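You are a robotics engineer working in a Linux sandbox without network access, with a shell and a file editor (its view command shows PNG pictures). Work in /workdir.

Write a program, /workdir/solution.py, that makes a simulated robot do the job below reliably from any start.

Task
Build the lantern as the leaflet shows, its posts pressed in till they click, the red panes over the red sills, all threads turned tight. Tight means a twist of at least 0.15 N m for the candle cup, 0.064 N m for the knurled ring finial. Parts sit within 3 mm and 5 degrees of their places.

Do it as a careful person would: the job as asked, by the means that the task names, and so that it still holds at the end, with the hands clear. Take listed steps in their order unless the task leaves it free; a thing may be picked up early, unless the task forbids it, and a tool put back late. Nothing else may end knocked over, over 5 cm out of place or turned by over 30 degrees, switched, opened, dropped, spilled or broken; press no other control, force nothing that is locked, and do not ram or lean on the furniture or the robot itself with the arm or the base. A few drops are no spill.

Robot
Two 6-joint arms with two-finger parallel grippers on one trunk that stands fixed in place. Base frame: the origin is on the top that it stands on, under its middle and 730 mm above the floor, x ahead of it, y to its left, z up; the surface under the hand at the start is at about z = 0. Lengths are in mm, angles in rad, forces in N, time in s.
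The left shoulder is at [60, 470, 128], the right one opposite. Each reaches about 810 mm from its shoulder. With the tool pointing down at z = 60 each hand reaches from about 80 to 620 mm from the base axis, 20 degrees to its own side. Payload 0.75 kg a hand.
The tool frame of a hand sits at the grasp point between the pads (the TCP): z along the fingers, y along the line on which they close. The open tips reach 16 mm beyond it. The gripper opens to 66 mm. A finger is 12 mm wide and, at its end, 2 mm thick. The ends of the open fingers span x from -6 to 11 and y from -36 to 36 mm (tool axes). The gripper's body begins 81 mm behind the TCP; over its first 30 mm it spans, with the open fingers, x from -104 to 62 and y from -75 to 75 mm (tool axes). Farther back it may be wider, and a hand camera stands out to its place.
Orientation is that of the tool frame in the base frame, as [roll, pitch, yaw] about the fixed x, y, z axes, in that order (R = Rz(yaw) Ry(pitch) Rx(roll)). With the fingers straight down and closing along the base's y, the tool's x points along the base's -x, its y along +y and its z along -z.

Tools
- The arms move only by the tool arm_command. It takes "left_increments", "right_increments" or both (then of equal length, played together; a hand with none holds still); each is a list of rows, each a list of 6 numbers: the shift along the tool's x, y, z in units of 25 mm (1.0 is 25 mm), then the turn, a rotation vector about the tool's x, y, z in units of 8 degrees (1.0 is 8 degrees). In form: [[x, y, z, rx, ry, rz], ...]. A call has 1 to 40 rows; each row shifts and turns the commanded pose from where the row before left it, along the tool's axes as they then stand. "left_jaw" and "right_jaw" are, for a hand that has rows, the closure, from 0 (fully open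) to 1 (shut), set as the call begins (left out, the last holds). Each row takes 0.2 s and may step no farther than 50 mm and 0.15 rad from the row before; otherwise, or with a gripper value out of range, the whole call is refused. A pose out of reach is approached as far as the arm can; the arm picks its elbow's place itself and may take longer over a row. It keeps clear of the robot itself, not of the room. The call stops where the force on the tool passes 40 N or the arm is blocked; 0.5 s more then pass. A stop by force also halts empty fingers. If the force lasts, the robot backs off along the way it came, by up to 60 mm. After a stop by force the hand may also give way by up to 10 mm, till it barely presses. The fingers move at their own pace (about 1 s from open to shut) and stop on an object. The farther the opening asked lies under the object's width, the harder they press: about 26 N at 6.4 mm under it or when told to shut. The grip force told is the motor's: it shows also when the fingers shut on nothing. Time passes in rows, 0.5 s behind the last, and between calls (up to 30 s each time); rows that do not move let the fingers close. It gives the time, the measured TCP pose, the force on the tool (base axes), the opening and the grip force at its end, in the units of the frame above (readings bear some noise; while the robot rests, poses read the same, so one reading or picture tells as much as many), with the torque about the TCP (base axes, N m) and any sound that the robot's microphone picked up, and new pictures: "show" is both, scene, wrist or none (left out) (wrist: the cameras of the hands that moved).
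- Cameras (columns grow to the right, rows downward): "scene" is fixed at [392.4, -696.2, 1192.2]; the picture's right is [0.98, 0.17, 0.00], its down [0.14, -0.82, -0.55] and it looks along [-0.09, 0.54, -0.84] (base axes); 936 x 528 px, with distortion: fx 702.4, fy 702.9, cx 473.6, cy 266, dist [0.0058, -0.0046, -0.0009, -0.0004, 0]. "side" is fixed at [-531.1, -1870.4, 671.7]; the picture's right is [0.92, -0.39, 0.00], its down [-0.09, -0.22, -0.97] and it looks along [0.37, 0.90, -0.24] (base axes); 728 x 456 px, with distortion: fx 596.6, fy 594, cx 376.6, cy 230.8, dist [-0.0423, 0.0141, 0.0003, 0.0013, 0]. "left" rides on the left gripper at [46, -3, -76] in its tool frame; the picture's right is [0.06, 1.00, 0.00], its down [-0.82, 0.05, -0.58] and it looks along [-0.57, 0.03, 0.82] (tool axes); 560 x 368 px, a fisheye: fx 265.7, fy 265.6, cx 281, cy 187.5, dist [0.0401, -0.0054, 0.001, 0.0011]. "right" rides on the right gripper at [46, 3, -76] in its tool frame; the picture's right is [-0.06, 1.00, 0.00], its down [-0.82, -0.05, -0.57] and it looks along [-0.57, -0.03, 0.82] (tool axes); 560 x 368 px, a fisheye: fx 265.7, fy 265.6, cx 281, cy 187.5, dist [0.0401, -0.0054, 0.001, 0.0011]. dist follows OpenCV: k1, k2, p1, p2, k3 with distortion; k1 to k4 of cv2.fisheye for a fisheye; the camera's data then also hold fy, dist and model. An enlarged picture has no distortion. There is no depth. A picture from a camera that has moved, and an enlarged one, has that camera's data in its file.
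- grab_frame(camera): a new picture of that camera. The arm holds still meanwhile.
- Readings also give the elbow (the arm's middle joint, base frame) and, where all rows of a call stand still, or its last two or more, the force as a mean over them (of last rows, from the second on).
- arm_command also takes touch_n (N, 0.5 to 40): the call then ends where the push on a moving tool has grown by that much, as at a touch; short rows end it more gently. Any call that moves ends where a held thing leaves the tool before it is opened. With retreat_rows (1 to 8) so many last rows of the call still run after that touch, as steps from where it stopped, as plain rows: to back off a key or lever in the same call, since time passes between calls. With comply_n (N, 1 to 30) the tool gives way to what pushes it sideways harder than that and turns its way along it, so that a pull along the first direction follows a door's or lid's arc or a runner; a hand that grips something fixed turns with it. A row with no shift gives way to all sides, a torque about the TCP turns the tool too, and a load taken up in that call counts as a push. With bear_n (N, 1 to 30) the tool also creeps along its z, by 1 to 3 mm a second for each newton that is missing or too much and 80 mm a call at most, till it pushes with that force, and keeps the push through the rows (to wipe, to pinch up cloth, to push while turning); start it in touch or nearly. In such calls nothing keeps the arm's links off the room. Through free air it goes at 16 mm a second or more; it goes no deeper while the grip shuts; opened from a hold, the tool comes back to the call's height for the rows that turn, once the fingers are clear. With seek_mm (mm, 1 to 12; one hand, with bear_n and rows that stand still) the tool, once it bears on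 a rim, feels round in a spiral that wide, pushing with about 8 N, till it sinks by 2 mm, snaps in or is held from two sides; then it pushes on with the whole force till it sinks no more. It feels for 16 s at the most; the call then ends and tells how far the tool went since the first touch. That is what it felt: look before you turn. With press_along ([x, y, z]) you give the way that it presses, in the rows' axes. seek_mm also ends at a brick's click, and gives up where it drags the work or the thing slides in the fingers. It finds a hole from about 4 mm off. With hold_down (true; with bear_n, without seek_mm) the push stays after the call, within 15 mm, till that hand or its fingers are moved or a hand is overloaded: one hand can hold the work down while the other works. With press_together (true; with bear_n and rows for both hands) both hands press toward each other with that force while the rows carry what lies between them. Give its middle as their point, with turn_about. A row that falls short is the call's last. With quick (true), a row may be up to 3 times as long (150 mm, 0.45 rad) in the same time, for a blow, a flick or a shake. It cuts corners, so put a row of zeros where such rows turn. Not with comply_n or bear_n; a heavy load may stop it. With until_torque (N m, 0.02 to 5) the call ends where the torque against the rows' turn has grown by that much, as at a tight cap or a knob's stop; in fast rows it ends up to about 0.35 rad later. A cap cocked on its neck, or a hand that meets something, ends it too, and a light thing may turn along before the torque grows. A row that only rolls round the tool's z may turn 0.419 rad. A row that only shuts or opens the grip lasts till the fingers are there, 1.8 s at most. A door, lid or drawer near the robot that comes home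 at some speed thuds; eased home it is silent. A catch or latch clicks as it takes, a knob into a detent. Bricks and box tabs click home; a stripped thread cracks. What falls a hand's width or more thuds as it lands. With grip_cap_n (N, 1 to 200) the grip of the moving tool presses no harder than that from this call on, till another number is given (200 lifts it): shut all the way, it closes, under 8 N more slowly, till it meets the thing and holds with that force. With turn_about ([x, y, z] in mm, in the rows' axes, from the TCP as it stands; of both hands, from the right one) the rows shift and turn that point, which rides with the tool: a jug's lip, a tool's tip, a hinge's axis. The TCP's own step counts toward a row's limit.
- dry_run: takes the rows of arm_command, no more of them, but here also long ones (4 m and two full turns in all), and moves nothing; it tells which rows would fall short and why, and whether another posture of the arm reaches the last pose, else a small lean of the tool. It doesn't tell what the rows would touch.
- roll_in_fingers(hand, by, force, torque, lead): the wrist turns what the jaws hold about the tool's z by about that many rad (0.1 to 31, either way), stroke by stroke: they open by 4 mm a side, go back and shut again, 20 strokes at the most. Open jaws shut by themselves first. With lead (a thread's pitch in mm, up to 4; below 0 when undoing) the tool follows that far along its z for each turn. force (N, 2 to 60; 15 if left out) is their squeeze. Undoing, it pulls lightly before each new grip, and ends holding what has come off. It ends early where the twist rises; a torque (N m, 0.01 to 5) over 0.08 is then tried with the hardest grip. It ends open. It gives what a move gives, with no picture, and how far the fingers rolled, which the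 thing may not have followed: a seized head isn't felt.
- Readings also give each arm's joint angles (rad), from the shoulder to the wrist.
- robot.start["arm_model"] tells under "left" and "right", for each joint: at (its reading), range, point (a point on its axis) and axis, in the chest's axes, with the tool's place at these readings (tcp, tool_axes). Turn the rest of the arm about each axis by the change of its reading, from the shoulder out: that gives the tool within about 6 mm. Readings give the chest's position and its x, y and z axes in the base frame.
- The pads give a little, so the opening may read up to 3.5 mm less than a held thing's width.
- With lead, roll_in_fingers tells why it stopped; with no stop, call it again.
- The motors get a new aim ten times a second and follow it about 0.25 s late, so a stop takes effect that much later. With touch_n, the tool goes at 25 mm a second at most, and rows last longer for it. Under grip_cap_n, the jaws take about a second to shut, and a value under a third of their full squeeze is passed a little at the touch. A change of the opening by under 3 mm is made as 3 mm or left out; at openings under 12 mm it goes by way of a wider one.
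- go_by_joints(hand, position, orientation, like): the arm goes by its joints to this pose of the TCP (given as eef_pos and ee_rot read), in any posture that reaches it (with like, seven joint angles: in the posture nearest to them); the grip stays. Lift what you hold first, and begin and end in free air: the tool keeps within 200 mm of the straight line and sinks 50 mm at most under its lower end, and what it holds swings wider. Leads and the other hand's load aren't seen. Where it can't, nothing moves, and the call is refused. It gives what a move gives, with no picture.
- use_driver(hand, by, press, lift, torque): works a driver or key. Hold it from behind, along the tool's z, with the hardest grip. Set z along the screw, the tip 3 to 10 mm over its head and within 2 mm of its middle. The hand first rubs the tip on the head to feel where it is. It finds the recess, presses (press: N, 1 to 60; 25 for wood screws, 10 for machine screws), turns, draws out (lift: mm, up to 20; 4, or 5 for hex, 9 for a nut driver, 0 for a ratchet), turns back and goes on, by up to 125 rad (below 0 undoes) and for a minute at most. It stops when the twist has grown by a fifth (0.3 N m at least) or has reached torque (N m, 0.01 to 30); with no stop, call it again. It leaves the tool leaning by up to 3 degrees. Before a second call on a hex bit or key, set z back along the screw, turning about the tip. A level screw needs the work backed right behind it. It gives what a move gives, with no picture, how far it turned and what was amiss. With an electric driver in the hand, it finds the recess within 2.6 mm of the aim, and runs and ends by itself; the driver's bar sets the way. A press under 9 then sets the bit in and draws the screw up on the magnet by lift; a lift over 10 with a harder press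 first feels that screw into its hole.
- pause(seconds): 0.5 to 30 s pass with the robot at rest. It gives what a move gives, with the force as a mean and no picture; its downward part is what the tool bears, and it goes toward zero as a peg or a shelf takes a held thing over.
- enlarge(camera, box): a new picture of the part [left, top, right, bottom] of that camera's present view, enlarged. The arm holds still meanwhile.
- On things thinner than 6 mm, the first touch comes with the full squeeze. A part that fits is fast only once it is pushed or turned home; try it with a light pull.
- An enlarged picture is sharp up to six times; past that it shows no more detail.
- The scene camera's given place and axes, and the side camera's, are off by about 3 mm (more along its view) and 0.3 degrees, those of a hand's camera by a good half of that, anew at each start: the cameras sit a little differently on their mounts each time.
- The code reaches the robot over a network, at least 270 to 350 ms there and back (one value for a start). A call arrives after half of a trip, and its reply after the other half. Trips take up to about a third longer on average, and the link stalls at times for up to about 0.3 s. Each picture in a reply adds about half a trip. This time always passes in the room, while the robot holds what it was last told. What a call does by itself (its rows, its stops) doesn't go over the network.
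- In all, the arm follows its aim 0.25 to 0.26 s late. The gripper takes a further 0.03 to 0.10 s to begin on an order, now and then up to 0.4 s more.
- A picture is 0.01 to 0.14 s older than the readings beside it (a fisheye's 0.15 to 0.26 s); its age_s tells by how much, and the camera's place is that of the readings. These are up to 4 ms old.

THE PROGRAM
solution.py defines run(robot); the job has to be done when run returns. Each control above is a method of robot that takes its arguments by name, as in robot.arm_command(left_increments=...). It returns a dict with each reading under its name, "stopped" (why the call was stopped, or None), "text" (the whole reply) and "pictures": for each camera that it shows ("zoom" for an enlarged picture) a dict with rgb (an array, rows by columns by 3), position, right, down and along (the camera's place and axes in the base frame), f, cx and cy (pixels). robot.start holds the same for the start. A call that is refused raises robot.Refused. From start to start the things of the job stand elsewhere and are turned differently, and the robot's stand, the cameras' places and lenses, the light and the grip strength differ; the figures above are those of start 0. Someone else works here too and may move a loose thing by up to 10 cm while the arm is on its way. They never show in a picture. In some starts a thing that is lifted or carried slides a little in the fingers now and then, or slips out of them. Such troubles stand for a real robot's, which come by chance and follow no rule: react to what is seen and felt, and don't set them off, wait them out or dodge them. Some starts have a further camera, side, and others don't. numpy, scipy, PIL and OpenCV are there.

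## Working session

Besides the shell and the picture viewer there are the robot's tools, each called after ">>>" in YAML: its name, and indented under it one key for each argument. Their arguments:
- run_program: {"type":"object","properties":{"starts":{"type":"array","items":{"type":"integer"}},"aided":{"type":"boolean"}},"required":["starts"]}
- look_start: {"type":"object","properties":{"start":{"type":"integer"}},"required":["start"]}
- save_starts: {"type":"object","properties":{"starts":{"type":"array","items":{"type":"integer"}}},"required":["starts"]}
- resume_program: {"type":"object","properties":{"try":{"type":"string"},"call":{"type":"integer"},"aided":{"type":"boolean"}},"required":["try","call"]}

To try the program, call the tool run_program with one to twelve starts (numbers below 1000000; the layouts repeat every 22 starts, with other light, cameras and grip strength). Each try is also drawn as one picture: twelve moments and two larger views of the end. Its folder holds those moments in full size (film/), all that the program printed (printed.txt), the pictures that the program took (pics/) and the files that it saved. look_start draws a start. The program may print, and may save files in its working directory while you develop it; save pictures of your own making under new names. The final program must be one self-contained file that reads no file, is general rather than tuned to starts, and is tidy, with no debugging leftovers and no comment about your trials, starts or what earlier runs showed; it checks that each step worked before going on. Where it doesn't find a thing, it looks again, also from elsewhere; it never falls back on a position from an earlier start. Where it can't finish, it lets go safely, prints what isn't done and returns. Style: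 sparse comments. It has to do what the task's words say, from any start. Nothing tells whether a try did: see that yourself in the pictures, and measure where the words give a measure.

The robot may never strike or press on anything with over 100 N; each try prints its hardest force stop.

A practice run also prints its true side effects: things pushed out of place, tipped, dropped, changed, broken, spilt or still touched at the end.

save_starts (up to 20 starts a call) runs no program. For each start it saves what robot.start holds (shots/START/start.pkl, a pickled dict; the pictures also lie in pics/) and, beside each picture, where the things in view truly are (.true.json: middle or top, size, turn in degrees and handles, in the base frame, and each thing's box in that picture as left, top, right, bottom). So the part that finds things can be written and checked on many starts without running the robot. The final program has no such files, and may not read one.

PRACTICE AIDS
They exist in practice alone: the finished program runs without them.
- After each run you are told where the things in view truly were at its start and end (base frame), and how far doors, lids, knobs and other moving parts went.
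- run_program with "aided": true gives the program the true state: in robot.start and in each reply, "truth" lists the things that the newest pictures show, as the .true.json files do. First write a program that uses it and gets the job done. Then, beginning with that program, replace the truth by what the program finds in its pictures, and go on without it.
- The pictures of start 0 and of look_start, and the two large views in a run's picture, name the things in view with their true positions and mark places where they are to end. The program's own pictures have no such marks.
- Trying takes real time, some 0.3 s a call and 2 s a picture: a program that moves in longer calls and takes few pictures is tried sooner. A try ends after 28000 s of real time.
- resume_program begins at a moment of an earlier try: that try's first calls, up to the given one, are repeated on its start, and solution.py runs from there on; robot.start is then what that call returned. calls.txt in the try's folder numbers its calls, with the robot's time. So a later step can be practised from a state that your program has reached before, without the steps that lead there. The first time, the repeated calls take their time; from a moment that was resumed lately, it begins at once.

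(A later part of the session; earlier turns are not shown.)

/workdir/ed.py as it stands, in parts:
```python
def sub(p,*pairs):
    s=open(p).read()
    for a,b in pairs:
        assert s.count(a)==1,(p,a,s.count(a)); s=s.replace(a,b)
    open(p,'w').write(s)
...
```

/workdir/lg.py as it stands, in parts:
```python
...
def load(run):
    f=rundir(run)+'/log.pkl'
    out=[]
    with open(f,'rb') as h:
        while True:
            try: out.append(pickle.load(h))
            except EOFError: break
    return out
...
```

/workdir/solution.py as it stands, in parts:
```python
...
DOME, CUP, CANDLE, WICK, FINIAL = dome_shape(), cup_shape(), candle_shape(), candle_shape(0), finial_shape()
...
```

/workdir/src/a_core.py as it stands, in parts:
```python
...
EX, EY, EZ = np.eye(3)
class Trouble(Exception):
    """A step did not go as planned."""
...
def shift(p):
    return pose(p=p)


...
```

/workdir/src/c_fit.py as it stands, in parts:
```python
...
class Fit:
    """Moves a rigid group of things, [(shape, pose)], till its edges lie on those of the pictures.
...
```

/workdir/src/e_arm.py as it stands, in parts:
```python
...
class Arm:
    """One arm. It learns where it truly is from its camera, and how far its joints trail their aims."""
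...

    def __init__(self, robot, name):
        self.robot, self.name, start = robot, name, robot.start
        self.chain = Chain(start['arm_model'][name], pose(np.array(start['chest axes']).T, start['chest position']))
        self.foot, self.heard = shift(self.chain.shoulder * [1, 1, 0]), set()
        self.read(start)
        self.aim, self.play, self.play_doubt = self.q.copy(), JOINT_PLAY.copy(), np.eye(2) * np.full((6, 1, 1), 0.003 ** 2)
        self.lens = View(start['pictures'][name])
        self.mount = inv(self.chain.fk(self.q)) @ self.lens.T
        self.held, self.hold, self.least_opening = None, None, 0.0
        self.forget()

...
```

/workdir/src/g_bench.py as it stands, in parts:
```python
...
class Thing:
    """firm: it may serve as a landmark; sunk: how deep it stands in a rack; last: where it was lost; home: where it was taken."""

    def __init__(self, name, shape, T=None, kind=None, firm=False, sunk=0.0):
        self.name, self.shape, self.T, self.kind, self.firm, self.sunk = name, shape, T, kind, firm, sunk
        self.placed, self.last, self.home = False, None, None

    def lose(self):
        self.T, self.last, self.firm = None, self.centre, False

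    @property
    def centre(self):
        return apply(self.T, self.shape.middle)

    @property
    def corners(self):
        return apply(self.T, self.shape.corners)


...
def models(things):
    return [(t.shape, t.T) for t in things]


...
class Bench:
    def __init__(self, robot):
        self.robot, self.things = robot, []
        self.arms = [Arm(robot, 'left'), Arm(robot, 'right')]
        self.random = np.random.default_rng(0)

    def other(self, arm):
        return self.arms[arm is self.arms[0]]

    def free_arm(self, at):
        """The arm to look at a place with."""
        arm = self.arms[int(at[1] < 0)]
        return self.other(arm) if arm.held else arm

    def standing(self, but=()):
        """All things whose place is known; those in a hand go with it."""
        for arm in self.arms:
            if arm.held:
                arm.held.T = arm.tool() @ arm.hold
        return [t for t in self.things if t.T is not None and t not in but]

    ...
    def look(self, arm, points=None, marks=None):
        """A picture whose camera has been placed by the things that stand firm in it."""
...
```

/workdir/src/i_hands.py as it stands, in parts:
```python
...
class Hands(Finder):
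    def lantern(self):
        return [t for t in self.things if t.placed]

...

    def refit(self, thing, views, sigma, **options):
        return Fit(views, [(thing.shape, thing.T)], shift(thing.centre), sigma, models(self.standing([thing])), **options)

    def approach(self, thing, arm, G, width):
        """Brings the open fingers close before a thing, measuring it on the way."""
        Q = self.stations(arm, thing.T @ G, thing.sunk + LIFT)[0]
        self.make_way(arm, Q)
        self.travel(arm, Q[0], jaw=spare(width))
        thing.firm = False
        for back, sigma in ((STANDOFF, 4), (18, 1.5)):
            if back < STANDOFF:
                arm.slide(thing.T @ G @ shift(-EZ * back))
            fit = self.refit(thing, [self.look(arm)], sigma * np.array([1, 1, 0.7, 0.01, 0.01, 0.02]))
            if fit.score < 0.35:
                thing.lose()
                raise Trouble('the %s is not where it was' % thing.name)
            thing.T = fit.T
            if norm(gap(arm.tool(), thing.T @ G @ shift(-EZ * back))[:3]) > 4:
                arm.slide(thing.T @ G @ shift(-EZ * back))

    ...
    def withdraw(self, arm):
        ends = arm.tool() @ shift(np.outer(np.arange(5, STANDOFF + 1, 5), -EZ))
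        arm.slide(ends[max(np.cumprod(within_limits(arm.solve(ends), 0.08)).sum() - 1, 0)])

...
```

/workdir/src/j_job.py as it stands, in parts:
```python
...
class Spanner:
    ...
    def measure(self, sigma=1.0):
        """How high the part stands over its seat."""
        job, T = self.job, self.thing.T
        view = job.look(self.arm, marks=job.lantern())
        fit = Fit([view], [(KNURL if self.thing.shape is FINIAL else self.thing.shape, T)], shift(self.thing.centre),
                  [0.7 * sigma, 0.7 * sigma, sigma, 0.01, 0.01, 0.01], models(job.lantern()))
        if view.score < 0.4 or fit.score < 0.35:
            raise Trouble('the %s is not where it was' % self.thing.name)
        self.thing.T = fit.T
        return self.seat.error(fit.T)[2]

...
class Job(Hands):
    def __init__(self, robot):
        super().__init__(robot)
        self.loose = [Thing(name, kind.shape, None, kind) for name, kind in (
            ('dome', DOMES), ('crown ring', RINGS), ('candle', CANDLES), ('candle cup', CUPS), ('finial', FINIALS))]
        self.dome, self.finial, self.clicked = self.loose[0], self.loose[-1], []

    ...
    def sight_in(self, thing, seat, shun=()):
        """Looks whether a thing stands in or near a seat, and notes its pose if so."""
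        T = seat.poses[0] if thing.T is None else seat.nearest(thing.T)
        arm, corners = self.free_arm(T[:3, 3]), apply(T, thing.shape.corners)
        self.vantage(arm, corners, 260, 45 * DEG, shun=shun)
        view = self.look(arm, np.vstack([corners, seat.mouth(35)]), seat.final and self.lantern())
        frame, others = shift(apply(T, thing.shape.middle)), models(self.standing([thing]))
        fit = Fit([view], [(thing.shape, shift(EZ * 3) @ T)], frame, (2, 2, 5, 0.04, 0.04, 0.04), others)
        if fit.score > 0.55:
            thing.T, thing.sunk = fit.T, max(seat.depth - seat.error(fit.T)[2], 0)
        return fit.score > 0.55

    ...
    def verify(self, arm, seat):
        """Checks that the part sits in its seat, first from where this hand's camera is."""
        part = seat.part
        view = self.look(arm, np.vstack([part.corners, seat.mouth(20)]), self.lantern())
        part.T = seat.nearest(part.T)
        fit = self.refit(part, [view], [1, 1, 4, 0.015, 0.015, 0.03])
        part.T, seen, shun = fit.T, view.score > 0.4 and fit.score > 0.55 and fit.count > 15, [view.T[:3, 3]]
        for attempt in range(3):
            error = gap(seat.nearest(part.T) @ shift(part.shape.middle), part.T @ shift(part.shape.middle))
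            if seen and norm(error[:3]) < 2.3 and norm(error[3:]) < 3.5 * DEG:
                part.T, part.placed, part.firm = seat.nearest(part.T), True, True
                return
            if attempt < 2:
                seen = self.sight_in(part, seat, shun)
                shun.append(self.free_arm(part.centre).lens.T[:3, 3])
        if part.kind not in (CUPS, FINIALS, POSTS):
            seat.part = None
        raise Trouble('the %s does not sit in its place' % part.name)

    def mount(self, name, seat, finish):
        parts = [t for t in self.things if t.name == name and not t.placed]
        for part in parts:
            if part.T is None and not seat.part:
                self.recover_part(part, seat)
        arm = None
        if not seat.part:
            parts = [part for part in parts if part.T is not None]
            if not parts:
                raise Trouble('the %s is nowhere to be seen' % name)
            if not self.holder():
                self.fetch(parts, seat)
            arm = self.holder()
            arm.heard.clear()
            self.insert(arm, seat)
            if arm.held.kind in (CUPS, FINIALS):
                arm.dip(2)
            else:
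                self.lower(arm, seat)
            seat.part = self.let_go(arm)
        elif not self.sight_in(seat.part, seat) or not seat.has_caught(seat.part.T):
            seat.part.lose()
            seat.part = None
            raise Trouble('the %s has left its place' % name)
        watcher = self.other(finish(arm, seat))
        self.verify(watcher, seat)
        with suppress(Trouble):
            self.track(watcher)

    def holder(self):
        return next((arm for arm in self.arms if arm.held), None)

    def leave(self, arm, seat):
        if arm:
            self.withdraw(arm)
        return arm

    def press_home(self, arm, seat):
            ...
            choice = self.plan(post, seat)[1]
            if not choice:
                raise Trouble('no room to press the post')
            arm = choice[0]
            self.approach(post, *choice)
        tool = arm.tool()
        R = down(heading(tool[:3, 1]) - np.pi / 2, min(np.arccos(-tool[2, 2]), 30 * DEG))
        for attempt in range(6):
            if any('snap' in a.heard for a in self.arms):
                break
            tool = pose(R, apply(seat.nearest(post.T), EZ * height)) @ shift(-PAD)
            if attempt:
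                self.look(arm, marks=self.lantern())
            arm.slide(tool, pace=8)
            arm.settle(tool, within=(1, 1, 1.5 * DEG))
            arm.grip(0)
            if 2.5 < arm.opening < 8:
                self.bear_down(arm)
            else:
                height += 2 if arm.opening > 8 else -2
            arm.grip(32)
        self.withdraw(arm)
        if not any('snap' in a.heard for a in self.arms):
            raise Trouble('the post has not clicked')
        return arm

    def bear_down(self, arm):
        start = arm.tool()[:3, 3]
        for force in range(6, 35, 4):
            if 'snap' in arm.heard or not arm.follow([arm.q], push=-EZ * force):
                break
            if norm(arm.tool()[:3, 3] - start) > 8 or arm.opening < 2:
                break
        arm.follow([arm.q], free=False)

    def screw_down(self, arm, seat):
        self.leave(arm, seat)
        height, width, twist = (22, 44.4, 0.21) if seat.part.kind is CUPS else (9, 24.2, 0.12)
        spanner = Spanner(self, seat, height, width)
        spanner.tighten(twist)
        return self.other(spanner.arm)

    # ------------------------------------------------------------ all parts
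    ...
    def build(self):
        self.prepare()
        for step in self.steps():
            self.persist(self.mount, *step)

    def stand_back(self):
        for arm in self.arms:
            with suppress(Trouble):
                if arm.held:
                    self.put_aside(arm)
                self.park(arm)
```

```bash
cd /workdir && cat mk.sh rec.py devtools.py exp12.py sim.py ed.py
```

```text
#!/bin/bash
# mk.sh EXP [RUN CALL]
cat src/*.py rec.py devtools.py $1 > solution.py
if [ -n "$2" ]; then echo "STATE=($3,'$(cat runs/$2/cp_$3.txt)')" >> solution.py; fi
python -c "import ast;ast.parse(open('solution.py').read())"

LAST=[None]
class Recorder:
    def __init__(self, robot):
        import pickle
        self._r=robot; self.start=robot.start; self.Refused=robot.Refused; self._n=0; self._p=pickle
        self._f=open('log.pkl','wb'); self._dump('start',{},robot.start,0); self.note=None
    def _dump(self,name,kw,r,dt):
        r=dict(r)
        if r.get('pictures'):
            r['pictures']={c:{**p,'rgb':cv2.imencode('.jpg',np.ascontiguousarray(p['rgb'][...,::-1]),[cv2.IMWRITE_JPEG_QUALITY,97,cv2.IMWRITE_JPEG_SAMPLING_FACTOR,cv2.IMWRITE_JPEG_SAMPLING_FACTOR_444])[1].tobytes()} for c,p in r['pictures'].items()}
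        self._p.dump(dict(n=self._n,name=name,kw=kw,r=r,dt=dt,note=getattr(self,'note',None) if self._n else None),self._f); self._f.flush()
    def __getattr__(self,name):
        if name=='note': return None
        f=getattr(self._r,name)
        def g(**kw):
            t=time.time(); r=f(**kw); self._n+=1; LAST[0]=r; self._dump(name,kw,r,time.time()-t); return r
        return g

# ======================================================================== DEV
import time, pickle, base64, zlib, sys, traceback, io
np.set_printoptions(precision=2,suppress=True,linewidth=220)
LOG=open('log.txt','w'); REC=[None]; STATE=None
def log(*a):
    print('[%d]'%(REC[0]._n if REC[0] else -1),*a,file=LOG,flush=True)
def fmt(d): return np.round(np.r_[d[:3],d[3:]/DEG],1)
_look=Bench.look
def look(self,arm,points=None,marks=None):
    T0=arm.tool(); v=_look(self,arm,points,marks)
    log('  look',arm.name,'zoom' if points is not None else '','score %.2f'%v.score,'corr',fmt(gap(T0,arm.tool())),'sd',fmt(np.sqrt(np.diag(v.cov))))
    v.log[1]=v.T; return v
Bench.look=look
NAMES={id(v):k for k,v in list(globals().items()) if isinstance(v,(Shape,Kind))}
NAMES[id(FINGERS[0])]='FINGERS[0]'; NAMES[id(FINGERS[1])]='FINGERS[1]'
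FITS=[]; QUIET=[]; VIEWS=[]
_fit=Fit.__init__
def fit_init(self,views,things,*a,**k):
    _fit(self,views,things,*a,**k)
    if len(things)==1 and hasattr(views[0],'n') and not QUIET and sys._getframe(1).f_code.co_name!='look':
        log('    fit',NAMES[id(things[0][0])],'score %.2f/%.2f n %d'%(self.score,self.proof,self.count),'x',fmt(self.x),'sd',fmt(np.sqrt(np.diag(self.cov))))
        FITS.append((views[-1].n,views[-1].T,NAMES[id(things[0][0])],self.T,self.score))
Fit.__init__=fit_init
def trace(cls,*names):
    for name in names:
        def wrap_(f,name=name):
            def g(self,*a,**k):
                t=time.process_time(); log('>',name,*[getattr(x,'name','') for x in a])
                try: return f(self,*a,**k)
                except Trouble as e: log('! trouble in',name,e); raise
                finally:
                    if time.process_time()-t>8: log('<',name,'cpu %.1f'%(time.process_time()-t))
            return g
        if hasattr(cls,name): setattr(cls,name,wrap_(getattr(cls,name)))
trace(Bench,'travel','vantage'); trace(Hands,'take','bring','let_go','line_up','insert','lower','lay_out','set_down')
_settle=Arm.settle
def settle(self,T,point=PAD,*a,**k):
    n=REC[0]._n; r=_settle(self,T,point,*a,**k)
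    log('   settle',r,'calls',REC[0]._n-n,'left',fmt(gap(T@shift(point),self.tool()@shift(point)))); return r
Arm.settle=settle
_read=Arm.read
def read(self,reply):
    _read(self,reply)
    if reply.get('stopped') or reply.get('heard'): log('   !!',self.name,'stopped:',reply.get('stopped'),'heard:',reply.get('heard'))
Arm.read=read
_inspect=Hands.inspect
def inspect(self,arm,seat=None,*a,**k):
    T=_inspect(self,arm,seat,*a,**k)
    if seat:
        log('  SEEN',arm.held.name,fmt(seat.error(None,T)),'depth %.1f'%seat.depth,'F',np.round(arm.reply[arm.name+'_contact_force']))
    return T
Hands.inspect=inspect
def logged(cls,name,show):
    f=getattr(cls,name)
    def g(self,*a,**k):
        r=f(self,*a,**k); log('  ='+name,*show(self,r,*a)); return r
    setattr(cls,name,g)
logged(Job,'examine',lambda s,r,arm,t,seat:(t.name,fmt(r)))
logged(Job,'redness',lambda s,r,*a:(r,))
logged(Job,'track',lambda s,r,*a:(fmt(gap(s.board.T@pose(rz(30*DEG)),s.base.T)),))
logged(Hands,'take',lambda s,r,t,arm,G,w:(t.name,arm.name,'lean %.0f'%(np.arctan2(-G[2,0],-G[2,2])/DEG if 0 else np.arccos(-G[2,2])/DEG),'w',arm.opening,'hold',fmt(gap(inv(G),arm.hold))))
logged(Spanner,'turn',lambda s,r,*a:('%.2f'%r,'lean %.0f'%(s.lean/DEG),'span %.1f'%np.ptp(s.yaws),np.round(s.arm.reply[s.arm.name+'_contact_force'])))
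def short(r): return [l for l in r['text'].split('\n') if not l.startswith(('right','chest','left','clock'))]
_pic=Bench.picture
def picture(self,arm,points=None):
    v=_pic(self,arm,points); v.n=REC[0]._n; v.log=[v.n,v.T,[(NAMES[id(s)],U,m) for s,U,m in v.blockers],[(t.name,NAMES[id(t.shape)],t.T,t.firm,t.placed) for t in self.standing()]]; VIEWS.append(v.log); return v
Bench.picture=picture
_g=Finder.guesses
def guesses(self,view,thing,*a):
    QUIET.append(1); r=_g(self,view,thing,*a); QUIET.pop()
    log('   guesses',thing.name,' '.join('%.2f/%.2f%s'%(f.proof,f.score,np.round(apply(f.T,thing.shape.middle)).astype(int).tolist()) for f in r[:2]))
    if r: FITS.append((view.n,view.T,NAMES[id(thing.shape)],r[0].T,r[0].score))
    return r
Finder.guesses=guesses
CLASSES={c.__name__:c for c in (Job,Arm,Chain,View,Thing,Seat)}
class Saver(pickle.Pickler):
    def persistent_id(self,o):
        if isinstance(o,Recorder): return 'REC[0]'
        if isinstance(o,(Shape,Kind)): return NAMES[id(o)]
        if isinstance(o,type) and o.__name__ in CLASSES: return o.__name__
        if isinstance(o,np.ndarray) and o.dtype==np.uint8 and o.size>9999: return 'None'
class Loader(pickle.Unpickler):
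    def persistent_load(self,name): return eval(name)
def checkpoint(job,label):
    b=io.BytesIO(); Saver(b,2).dump(job); n=REC[0]._n
    open('cp_%d.txt'%n,'w').write(base64.b64encode(zlib.compress(b.getvalue())).decode()); log('CHECKPOINT',label,'cpu %.0f'%time.process_time(),'clock',LAST[0] and LAST[0].get('clock'))
    pickle.dump((VIEWS,FITS),open('fits.pkl','wb'))
def restore(): return Loader(io.BytesIO(zlib.decompress(base64.b64decode(STATE[1])))).load()
def run(robot):
    robot=Recorder(robot); REC[0]=robot
    if STATE: robot._n=STATE[0]
    try: body(robot)
    except Exception: traceback.print_exc(file=LOG); LOG.flush(); print(traceback.format_exc()[-300:])
    pickle.dump((VIEWS,FITS),open('fits.pkl','wb')); log('cpu',time.process_time())

STOP=99
def body(robot):
    if STATE: j=restore()
    else:
        j=Job(robot); j.survey(); j.done=0
        for t in j.things[-5:]: log('FOUND',t.name,None if t.T is None else (t.centre.round(),round(np.arccos(t.T[2,2])/DEG)))
        j.sort_colours(); j.track(j.arms[0]); checkpoint(j,'survey'); 
    if not j.done: j.ready_finial()
    for k,step in enumerate(list(j.steps())):
        if j.done<=k<STOP:
            log('STEP',k,step[0]); j.mount(*step); j.done=k+1; checkpoint(j,step[0])
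"""kinematic dry run of the whole job, with perfect sight"""
from t7 import *
log=lambda *a:None; fmt=lambda d:d
def follow(self,path,pace=26,push=None,jaw=None,**k):
    self.q=np.array(path[-1]); self.opening=self.opening if jaw is None else jaw; return True
def settle(self,T,point=PAD,above=0,**k): self.q=self.solve(shift(EZ*above)@T); return True
def grip(self,o,f=200): self.opening=o if o else W[0]-1.5
def dip(self,d): self.q=self.solve(shift(-EZ*d)@self.tool())
Arm.follow,Arm.settle,Arm.grip,Arm.dip=follow,settle,grip,dip; W=[0]
class F:
    def __init__(s,T): s.T=T; s.score=s.proof=.9
Bench.look=lambda s,*a,**k:None; Hands.refit=lambda s,t,*a,**k:F(t.T); Hands.inspect=lambda s,arm,seat=None:arm.tool()@arm.hold
Job.track=Job.face_wick=lambda s,*a:None
_take=Hands.take
def take(s,t,arm,G,w): W[0]=w; OUT.append('%s%d%s'%(arm.name[0],round(np.arccos(-G[2,2])/DEG),'e'*(w==58))); _take(s,t,arm,G,w)
Hands.take=take
def screw(height,width,longest):
    def f(s,arm,seat):
        t=s.let_go(arm); s.withdraw(arm); sp=Spanner(s,t,height,width,longest); OUT.append('(%s%d/%.1f)'%(sp.arm.name[0],round(sp.lean/DEG),np.ptp(sp.yaws))); sp.leave(); t.T=moved(t.T,-seat.error(t,t.T)); t.placed=True
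    return f
Job.screw_cup=screw(22,44.4,4.4); Job.screw_finial=screw(9,24.2,2.5)
_lg=Hands.let_go
def let_go(s,arm):
    if arm.held.kind is PANES: OUT.append('v%d'%((arm.tool()@arm.hold)[2,3]-33.8))
    return _lg(s,arm)
Hands.let_go=let_go
for i in map(int,sys.argv[1:]):
    j,d=state(i); OUT=[]; t0=time.time(); j.base.placed=True; j.first_red=0
    j.dome,j.ring,j.candle,j.cup,j.finial=d.values(); j.ring.name='crown ring'; j.cup.name='candle cup'
    for k,t in enumerate(j.things[8:14]): t.name=['red pane','brass pane'][k>2]
    try:
        j.ready_finial(); OUT.append('%.0fs'%(time.time()-t0))
        for step in j.steps(): OUT.append('|'); j.mount(*step)
        for a in j.arms: j.park(a)
    except Trouble as e:
        import traceback; OUT.append('TROUBLE %s %s'%(e,[f.name for f in traceback.extract_tb(e.__traceback__)][1:]))
    print('%2d'%i,' '.join(OUT).replace(' | ','|'),'%.0fs'%(time.time()-t0),flush=True)
def sub(p,*pairs):
    s=open(p).read()
    for a,b in pairs:
        assert s.count(a)==1,(p,a,s.count(a)); s=s.replace(a,b)
    open(p,'w').write(s)
def between(p,a,b,new):
    s=open(p).read(); i=s.index(a); j=s.index(b,i) if b else len(s); open(p,'w').write(s[:i]+new+s[j:])
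```

```bash
cd /workdir && cat t7.py dev.py runv.py calls.py tm.py lg.py; ls runs; ls runs/*16* | head -80
```

```text
from dev import *
def state(i):
    j=Job(Fake(start_of(i))); B=true_board(i); j.things=kit_at(B); j.board,j.base=j.things[:2]; th=truth(i); rng=np.random.default_rng(i); d={}
    for name,kind in (('dome',DOMES),('ring',RINGS),('candle',CANDLES),('cup',CUPS),('finial',FINIALS)):
        tr=[t for t in th if t['name'].endswith(name)]
        if tr: t=tr[0]; c=np.array(t['centre']); R=rz(t['yaw']*DEG if name!='candle' else rng.uniform(0,7))@rx(t.get('tilt',0)*DEG)
        else: c=apply(B,[rng.uniform(-220,-110),rng.uniform(-140,120),12]); R=rz(rng.uniform(0,7))@rx(103*DEG)
        if name=='ring': R=B[:3,:3]@rz(30*DEG)
        T=pose(R,c-R@kind.shape.middle); T[2,3]=max(j.ground(c),3*(name=='dome'))-(kind.shape.corners@R[2]).min()
        d[name]=Thing(name,kind.shape,T,kind); j.things.append(d[name])
    return j,d
if __name__=='__main__':
  for i in map(int,sys.argv[1:]):
    j,d=state(i); s='%2d'%i; t0=time.time(); base=j.base
    def go(t,local,depth,drop=0):
        global s
        seat=Seat(base,local,depth,[],20,drop); p=j.plan(t,seat,j.arms)
        s+=' %s:'%t.name[:3]+('NONE' if p is None else '%s%d%s'%(p[0].name[0],np.arccos(-p[1][2,2])/DEG,'e' if p[2]==58 else ''))
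        t.T=seat.poses[0]
    go(d['cup'],pose(rz(around(24)),EZ*8.8),7.6); go(d['candle'],pose(rz(around(24)),EZ*23),16)
    for k,t in zip((5,4,0,3,1,2),j.things[2:8]): t.T=base.T@pose(np.eye(3),polar(68,k*60*DEG,POST_FOOT))
    panes=j.things[8:14]
    for a,t in zip((60,300,180,0,120,240),panes):
        s+=' %d'%a; go(t,pose(rz((a-30)*DEG+around(2)),polar(SILL_CIRCLE,(a-30)*DEG,SILL_TOP)),111,28)
    go(d['ring'],pose(rz(around(6)),EZ*125.7),9); go(d['dome'],pose(rz(around(6)),EZ*127.7),7); go(d['finial'],pose(rz(around(24)),EZ*212.7),8)
    print(s,'%.0fs'%(time.time()-t0),flush=True)
import glob,sys,json,pickle,time
from scipy import optimize,ndimage
for _f in sorted(glob.glob('/workdir/src/*.py')): exec(compile(open(_f).read(),_f,'exec'))
from lg import *; from mont import *
np.set_printoptions(precision=2,suppress=True,linewidth=200)
def draw(view,things,others=(),k=1,crop=False,step=3,col=(255,255,0)):
    im=np.ascontiguousarray(view.rgb[...,::-1]); im=cv2.resize(im,None,fx=k,fy=k,interpolation=cv2.INTER_CUBIC); A=[]
    for s,T in things:
        P,D,w=outline(view,s,T,list(things)+list(others),step)
        if not len(P): continue
        uv=(view.project(P)+.5)*k-.5; A.append(uv)
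        for p in uv: cv2.circle(im,(int(p[0]*16),int(p[1]*16)),8,col,-1,cv2.LINE_AA,4)
    if crop and A:
        A=np.vstack(A); lo=np.maximum(A.min(0)-25,0).astype(int); hi=(A.max(0)+25).astype(int); im=im[lo[1]:hi[1],lo[0]:hi[0]]
    return im
def shapefit(make,p0,obs,free,iters=((6,2),(4,1.3),(3,.8),(3,.7)),psig=2.0,others=None):
    """obs: list of [view,T,sigma6]; joint fit of shape parameters and one pose a view"""
    p=dict(p0); n=len(free)
    for reach,width in iters:
        sh=make(**p); shs=[make(**{**p,k:p[k]+.05}) for k in free]; rows=[]
        for i,o in enumerate(obs):
            v,T,sg=o[:3]; eye=apply(inv(T),v.T[:3,3]); P,D,w=outline(v,sh,T,o[3] if len(o)>3 else (),4)
            S=sh.segments(eye); Po=apply(inv(T),P); A=S[:,:3]; d=S[:,3:6]-A
            t=np.clip(((Po[:,None]-A)*d).sum(2)/np.maximum((d*d).sum(1),1e-9),0,1); e=np.linalg.norm(A+t[...,None]*d-Po[:,None],axis=2)+(S[:,6]<=0)*9; ix=e.argmin(1); t=t[np.arange(len(ix)),ix][:,None]
            uv,al,no=normals(v,P,D); J=np.zeros((len(P),n+6*len(obs)))
            for j,s2 in enumerate(shs):
                S2=s2.segments(eye)[ix]; J[:,j]=((v.project(apply(T,S2[:,:3]*(1-t)+S2[:,3:6]*t))-uv)*no).sum(1)/.05
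            F=Fit.__new__(Fit); F.frame=shift(T[:3,3]); F.x=np.zeros(6)
            J[:,n+6*i:n+6*i+6]=F.slopes(v,P,no); rows.append((J,w)+edge_candidates(v,uv,al,no,reach))
        J,w,off,cl=(np.concatenate(v) for v in zip(*rows)); dx=np.zeros(J.shape[1]); sig=np.r_[[psig]*n,np.concatenate([np.maximum(o[2],1e-6) for o in obs])]
        for s in np.geomspace(width,.55*width,7):
            near=cl*np.exp(-.5*((off-(J@dx)[:,None])/s)**2)+1e-12; fo=near.sum(1); k=w*fo/(fo+.12)/(s*s*12)
            H=(J*k[:,None]).T@J+np.diag(sig**-2.); dx=np.linalg.solve(H,(k*(near*off).sum(1)/fo)@J)
        for j,k in enumerate(free): p[k]+=dx[j]
        for i,o in enumerate(obs): o[1]=moved(o[1],dx[n+6*i:n+6*i+6])
    sd=np.sqrt(np.diag(np.linalg.inv(H)))
    print(' '.join(f'{k}={p[k]:.2f}({sd[j]:.2f})' for j,k in enumerate(free)),'inl',(fo>.2).mean().round(2))
    return p
def truth(i):
    T={}
    for f in glob.glob(f'/workdir/shots/{i%22}/pics/*.true.json'):
        for t in json.load(open(f))['things']: T[(t['name'],tuple(t['centre']))]=t
    return list(T.values())
def true_board(i):
    th=truth(i); r=[t for t in th if t['name']=='crown ring'][0]; a=(r['yaw']+90)*DEG; B=pose(rz(a),np.array(r['centre'])+rz(a)@[-78,-178,-5]); B[2,3]=10
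    for _ in range(2):
        P=[];Q=[]
        for t in th:
            if 'post' in t['name']: c=np.array(POST_HOLES)
            elif 'pane' in t['name']: c=np.array(PANE_SLOTS)+[-0.6,0]
            else: continue
            l=apply(inv(B),t['centre'])[:2]; P.append(c[np.linalg.norm(c-l,axis=1).argmin()]); Q.append(t['centre'][:2])
        P=np.array(P,float);Q=np.array(Q); p=P-P.mean(0); q=Q-Q.mean(0); a=np.arctan2((p[:,0]*q[:,1]-p[:,1]*q[:,0]).sum(),(p*q).sum())
        B=pose(rz(a),np.r_[Q.mean(0)-rz(a)[:2,:2]@P.mean(0),10])
    return B
def rd(r,h): return pose(Rotation.from_euler('xyz',r[h+'_ee_rot']).as_matrix(),r[h+'_eef_pos'])

class Fake:
    def __init__(self,start): self.start=start
def start_of(i): return pickle.load(open(f'/workdir/shots/{i%22}/start.pkl','rb'))
from dev import *
def views(run):
    L={e['n']:e for e in load(run)}; V,F=pickle.load(open(rundir(run)+'/fits.pkl','rb')); out={}
    for n,T,bl,th in V:
        v=View(pic(L[n])); v.T=T; v.blockers=[(eval(s),U,m) for s,U,m in bl]; v.n=n; v.zoom=L[n]['name']=='enlarge'; v.cam=L[n]['kw']['camera']
        v.things=[]
        for name,s,U,firm,placed in th:
            t=Thing(name,eval(s),U,None,firm); t.placed=placed; v.things.append(t)
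        v.fits=[(eval(s),U,sc) for m,_,s,U,sc in F if m==n]; out[n]=v
    return out
def show(run,ns=None,cols=3,w=560,plain=False,out='v/a.png',kit=True):
    V=views(run); ims=[]; ns=[n for n in (ns or V) if n in V]
    for n in ns:
        v=V[n]; k=w/v.size[0]
        if plain: im=v.rgb[...,::-1].copy()
        else:
            fs=[(s,U) for s,U,_ in v.fits]; known=[(t.shape,t.T) for t in v.things if not any(t.shape is s and norm(t.T[:3,3]-U[:3,3])<30 for s,U in fs)]
            im=draw(v,known if kit else [],fs,k,step=7,col=(0,255,0))
            for s,U in fs:
                P,D,_=outline(v,s,U,known,4)
                for p in (v.project(P)+.5)*k-.5: cv2.circle(im,(int(p[0]*16),int(p[1]*16)),10,(255,0,255),-1,cv2.LINE_AA,4)
        ims.append(im)
    mont(out,ims,cols,w,labels=ns)
if __name__=='__main__':
    a=sys.argv; show(a[1],eval(a[2]) if len(a)>2 else None,**(eval('dict(%s)'%a[3]) if len(a)>3 else {}))
import sys; from lg import *
np.set_printoptions(precision=2,suppress=True,linewidth=220)
L=load(sys.argv[1]); a,b=int(sys.argv[2]),int(sys.argv[3])
for e in L:
    if a<=e['n']<=b and e['name']=='arm_command':
        h='left' if 'left_increments' in e['kw'] else 'right'; r=e['r']; rows=np.array(e['kw'][h+'_increments'])
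        print(e['n'],h[0],'rows',len(rows),'jaw',round(e['kw'].get(h+'_jaw',-1),2),'p',np.array(r[h+'_eef_pos']),'r',np.array(r[h+'_ee_rot']),'F',np.round(r[h+'_contact_force']),'T',np.array(r[h+'_torque']),'w',r[h+'_grip_width'],r[h+'_grasp_force'],r['stopped'] or '',r.get('heard') or '')
import sys; from lg import *
import re
run=sys.argv[1]; L=load(run)
cps=[(int(m[1]),m[2]) for m in re.finditer(r'\[(\d+)\] CHECKPOINT (.*) cpu',open(rundir(run)+'/log.txt').read())]+[(L[-1]['n'],'end')]
clock=lambda e:float(re.search(r'clock: ([\d.]+)',e['r']['text'])[1]) if 'clock' in e['r'].get('text','') else None
a=0; c0=clock(L[0]) or 0
for n,name in cps:
    S=[e for e in L if a<e['n']<=n]; a=n
    if not S: continue
    m=[e for e in S if e['name']=='arm_command']; p=[e for e in S if e['name']=='grab_frame']; z=[e for e in S if e['name']=='enlarge']
    c=max([clock(e) or 0 for e in S]+[c0]); rows=sum(len(v) for e in m for k,v in e['kw'].items() if k.endswith('increments'))
    print('%-11s moves %3d rows %4d %5.0fs | grabs %2d %4.0fs | zooms %2d %4.0fs | sim %4.0fs'%(name,len(m),rows,sum(e['dt'] for e in m),len(p),sum(e['dt'] for e in p),len(z),sum(e['dt'] for e in z),c-c0)); c0=c
import pickle,cv2,numpy as np,glob
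def rundir(run): return sorted(glob.glob(f'/workdir/runs/{run}*'),key=len)[0]
def load(run):
    f=rundir(run)+'/log.pkl'
    out=[]
    with open(f,'rb') as h:
        while True:
            try: out.append(pickle.load(h))
            except EOFError: break
    return out
def pic(e,c=None):
    ps=e['r']['pictures']; p=dict(ps[c or list(ps)[0]])
    p['rgb']=cv2.imdecode(np.frombuffer(p['rgb'],np.uint8),1)[...,::-1].copy(); return p
003_start15
004_start14
005_start14
006_start11
006_start15
006_start19
006_start21
006_start7
006_start9
007_start11
007_start19
008_start19
009_start19
010_start19
011_start11
011_start19
012_start0
012_start1
012_start16
012_start2
012_start3
012_start6
012_start7
012_start8
013_start0
013_start1
013_start11
013_start14
013_start16
013_start2
013_start3
013_start6
013_start7
013_start9
014_start10
015_start10
016_start10
016_start12
016_start21
runs/012_start16:
calls.txt
film.png
fits.pkl
log.pkl
log.txt
printed.txt
solution.py

runs/013_start16:
calls.txt
film.png
fits.pkl
log.pkl
log.txt
printed.txt
solution.py

runs/016_start10:
calls.txt
cp_30.txt
film
film.png
fits.pkl
log.pkl
log.txt
pics
printed.txt
solution.py

runs/016_start12:
calls.txt
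cp_90.txt
film
film.png
fits.pkl
log.pkl
log.txt
pics
printed.txt
solution.py

runs/016_start21:
calls.txt
cp_1056.txt
cp_156.txt
cp_182.txt
cp_242.txt
cp_289.txt
cp_332.txt
cp_35.txt
cp_371.txt
cp_413.txt
cp_447.txt
cp_493.txt
cp_579.txt
cp_619.txt
cp_665.txt
cp_717.txt
cp_779.txt
cp_805.txt
cp_861.txt
film
film.png
fits.pkl
log.pkl
log.txt
pics
printed.txt
solution.py
```

View /workdir/start0/pics/000_scene.png

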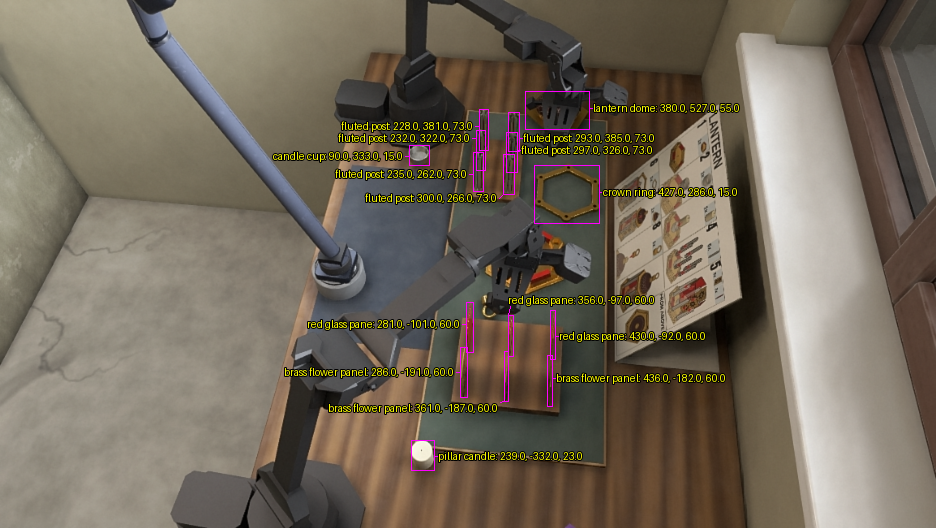

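```bash
cd /workdir && python tm.py 016_start21; tail -3 runs/016_start21/log.txt; grep CHECKPOINT runs/016_start21/log.txt; du -sh runs runs/016_start21/*; df -h /workdir | tail -1; free -m
```

```text
survey      moves   9 rows  157    47s | grabs 13   17s | zooms 13   40s | sim   85s
candle cup  moves  99 rows  965   659s | grabs 19   21s | zooms  3    6s | sim  313s
candle      moves  15 rows  139    69s | grabs  7    9s | zooms  4    7s | sim   48s
post        moves  41 rows  309   226s | grabs 11   18s | zooms  8   20s | sim  111s
post        moves  28 rows  214   125s | grabs 11   16s | zooms  8   15s | sim   82s
post        moves  30 rows  211   143s | grabs  8   11s | zooms  5   10s | sim   81s
post        moves  28 rows  226   173s | grabs  7   11s | zooms  4    9s | sim   79s
post        moves  23 rows  163   141s | grabs 11   17s | zooms  8   17s | sim   69s
post        moves  23 rows  160   113s | grabs  7    9s | zooms  4    9s | sim   62s
red pane    moves  25 rows  204   149s | grabs 12   20s | zooms  9   19s | sim   77s
brass pane  moves  51 rows  395   232s | grabs 19   29s | zooms 16   30s | sim  147s
brass pane  moves  23 rows  218   109s | grabs 10   12s | zooms  7   13s | sim   76s
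red pane    moves  25 rows  221   114s | grabs 12   17s | zooms  9   17s | sim   80s
brass pane  moves  29 rows  235   129s | grabs 13   17s | zooms 10   20s | sim   87s
red pane    moves  41 rows  320   187s | grabs 12   15s | zooms  9   18s | sim  112s
crown ring  moves  15 rows  130    70s | grabs  7    8s | zooms  4    7s | sim   47s
dome        moves  37 rows  237   138s | grabs 11   16s | zooms  8   19s | sim   91s
finial      moves 156 rows 2173  2669s | grabs 32   34s | zooms  7   12s | sim  631s
[1056]   =track [ 1.8 -1.8  0.   0.   0.  -1.3]
[1056] CHECKPOINT finial cpu 141 clock None
[1056] cpu 141.456675036
[35] CHECKPOINT survey cpu 37 clock None
[156] CHECKPOINT candle cup cpu 50 clock None
[182] CHECKPOINT candle cpu 53 clock None
[242] CHECKPOINT post cpu 58 clock None
[289] CHECKPOINT post cpu 64 clock None
[332] CHECKPOINT post cpu 69 clock None
[371] CHECKPOINT post cpu 74 clock None
[413] CHECKPOINT post cpu 80 clock None
[447] CHECKPOINT post cpu 83 clock None
[493] CHECKPOINT red pane cpu 89 clock None
[579] CHECKPOINT brass pane cpu 99 clock None
[619] CHECKPOINT brass pane cpu 104 clock None
[665] CHECKPOINT red pane cpu 109 clock None
[717] CHECKPOINT brass pane cpu 115 clock None
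[779] CHECKPOINT red pane cpu 119 clock None
[805] CHECKPOINT crown ring cpu 123 clock None
[861] CHECKPOINT dome cpu 127 clock None
[1056] CHECKPOINT finial cpu 141 clock None
442M	runs
/dev/vda        252G  2.1G   80G   3% /
               total        used        free      shared  buff/cache   available
Mem:            3984         354        3399          13         452        3630
Swap:              0           0           0
```

```bash
cd /workdir && cat > /tmp/e1.py <<'EOF'
from ed import *
sub('src/j_job.py',
("""        fit = Fit([view], [(KNURL if self.thing.shape is FINIAL else self.thing.shape, T)], shift(self.thing.centre),
                  [0.7 * sigma, 0.7 * sigma, sigma, 0.01, 0.01, 0.01], models(job.lantern()))
""","""        fit = job.refit(self.thing, view, [0.7 * sigma, 0.7 * sigma, sigma, 0.01, 0.01, 0.01], self.thing.figure)
"""),
("""        job, T = self.job, self.thing.T
        view = job.look""","""        job = self.job
        view = job.look"""),
("self.dome, self.finial, self.clicked = self.loose[0], self.loose[-1], []","self.finial, self.base, self.first_red = self.loose[-1], None, None"),
("fit = Fit([view], [(thing.shape, shift(EZ * 3) @ T)], frame,","fit = Fit([view], [(thing.figure, shift(EZ * 3) @ T)], frame,"),
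("fit = self.refit(part, [view], [1, 1, 4, 0.015, 0.015, 0.03])","fit = self.refit(part, view, [1, 1, 4, 0.015, 0.015, 0.03], part.figure)"),
("""            arm = self.holder()
            arm.heard.clear()
""","""            arm = self.holder()
            self.heard.clear()
"""),
("""        watcher = self.other(finish(arm, seat))
""","""        watcher = finish(arm, seat)
"""),
("""    def leave(self, arm, seat):
        if arm:
            self.withdraw(arm)
        return arm
""","""    # Each finish takes the hand that has just let go, if any, and gives the arm best placed to check the result.

    def leave(self, arm, seat):
        if not arm:
            return self.free_arm(seat.part.centre)
        self.withdraw(arm)
        return self.other(arm)
"""),
("""            if any('snap' in a.heard for a in self.arms):
                break""","""            if 'snap' in self.heard:
                break"""),
("""        if not any('snap' in a.heard for a in self.arms):
            raise Trouble('the post has not clicked')
        return arm
""","""        if 'snap' not in self.heard:
            raise Trouble('the post has not clicked')
        return self.other(arm)
"""),
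("if 'snap' in arm.heard or","if 'snap' in self.heard or"),
("        return self.other(spanner.arm)\n","        return spanner.arm\n"),
)
open('src/j_job.py','a').write('''

def run(robot):
    job = Job(robot)
    try:
        job.build()
        print('The lantern is built.')
    except Trouble as trouble:
        left = [thing.name for thing in job.things or job.loose if thing.kind and not thing.placed]
        print('Not finished: %s. Not in place: %s.' % (trouble, ', '.join(left)))
    finally:
        job.stand_back()
''')
sub('src/i_hands.py',
("""    def refit(self, thing, views, sigma, **options):
        return Fit(views, [(thing.shape, thing.T)], shift(thing.centre), sigma, models(self.standing([thing])), **options)
""","""    def refit(self, thing, view, sigma, shape=None):
        return Fit([view], [(shape or thing.shape, thing.T)], shift(thing.centre), sigma, models(self.standing([thing])))
"""),
("self.refit(thing, [self.look(arm)], sigma","self.refit(thing, self.look(arm), sigma"))
sub('src/g_bench.py',
("""    @property
    def centre(self):""","""    @property
    def figure(self):
        \"\"\"Its shape without what depends on how far it has been screwed.\"\"\"
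        return KNURL if self.shape is FINIAL else self.shape

    @property
    def centre(self):"""),
("""        self.robot, self.things = robot, []
        self.arms = [Arm(robot, 'left'), Arm(robot, 'right')]""","""        self.robot, self.things, self.heard = robot, [], set()
        self.arms = [Arm(robot, name, self.heard) for name in ('left', 'right')]"""))
sub('src/e_arm.py',
("def __init__(self, robot, name):","def __init__(self, robot, name, heard):"),
("shift(self.chain.shoulder * [1, 1, 0]), set()","shift(self.chain.shoulder * [1, 1, 0]), heard"))
EOF
PYTHONPATH=. python /tmp/e1.py
python - <<'EOF'
from lg import *
L=load('016_start21')
seen=set()
for e in L:
    h=e['r'].get('heard')
    if h: print(e['n'],repr(h))
e=[e for e in L if e['name']=='arm_command'][50]
print(e['r'].keys()); print(e['r']['text'])
e=[e for e in L if e['name']=='grab_frame'][5]
print(e['r'].keys()); print(e['r']['text'])
EOF
```

```text
237 'snap'
284 'snap'
327 'snap'
359 'snap'
408 'snap'
442 'snap'
dict_keys(['stopped', 'text', 'clock', 'left_eef_pos', 'left_ee_rot', 'left_contact_force', 'left_mean force', 'left_torque', 'left_grip_width', 'left_grasp_force', 'left_joint angles', 'left_elbow', 'right_eef_pos', 'right_ee_rot', 'right_contact_force', 'right_mean force', 'right_torque', 'right_grip_width', 'right_grasp_force', 'right_joint angles', 'right_elbow', "left joints allow a turn about the tool's z of", 'chest position', 'chest axes', 'pictures'])
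clock: 226.4
left_eef_pos: [379.9, 31.0, 53.8]
left_ee_rot: [3.121, 0.025, -2.785]
left_contact_force: [-0.9, 1.6, 5.0]
left_mean force: [-2.29, 2.25, 4.07]
left_torque: [0.21, 0.11, 0.02]
left_grip_width: 43.2
left_grasp_force: 6.3
left_joint angles: [0.951, 0.763, 0.0, 0.977, -0.028, 1.417, 1.311]
left_elbow: [205.0, 266.0, 304.1]
right_eef_pos: [248.1, -51.9, 135.6]
right_ee_rot: [3.065, 0.731, -2.791]
right_contact_force: [0.7, 1.9, -1.9]
right_mean force: [0.71, 1.84, -1.66]
right_torque: [0.0, 0.04, -0.01]
right_grip_width: 66.0
right_grasp_force: 0.0
right_joint angles: [1.382, 0.124, 0.0, 1.913, -0.836, 0.798, 1.511]
right_elbow: [78.0, -376.1, 418.1]
left joints allow a turn about the tool's z of: [4.363, -1.745]
chest position: [-0.0, 0.1, 128.0]
chest axes: [[1.0, 0.0, 0.0], [0.0, 1.0, 0.0], [0.0, 0.0, 1.0]]
dict_keys(['stopped', 'text', 'taken', 'pictures'])
taken
```

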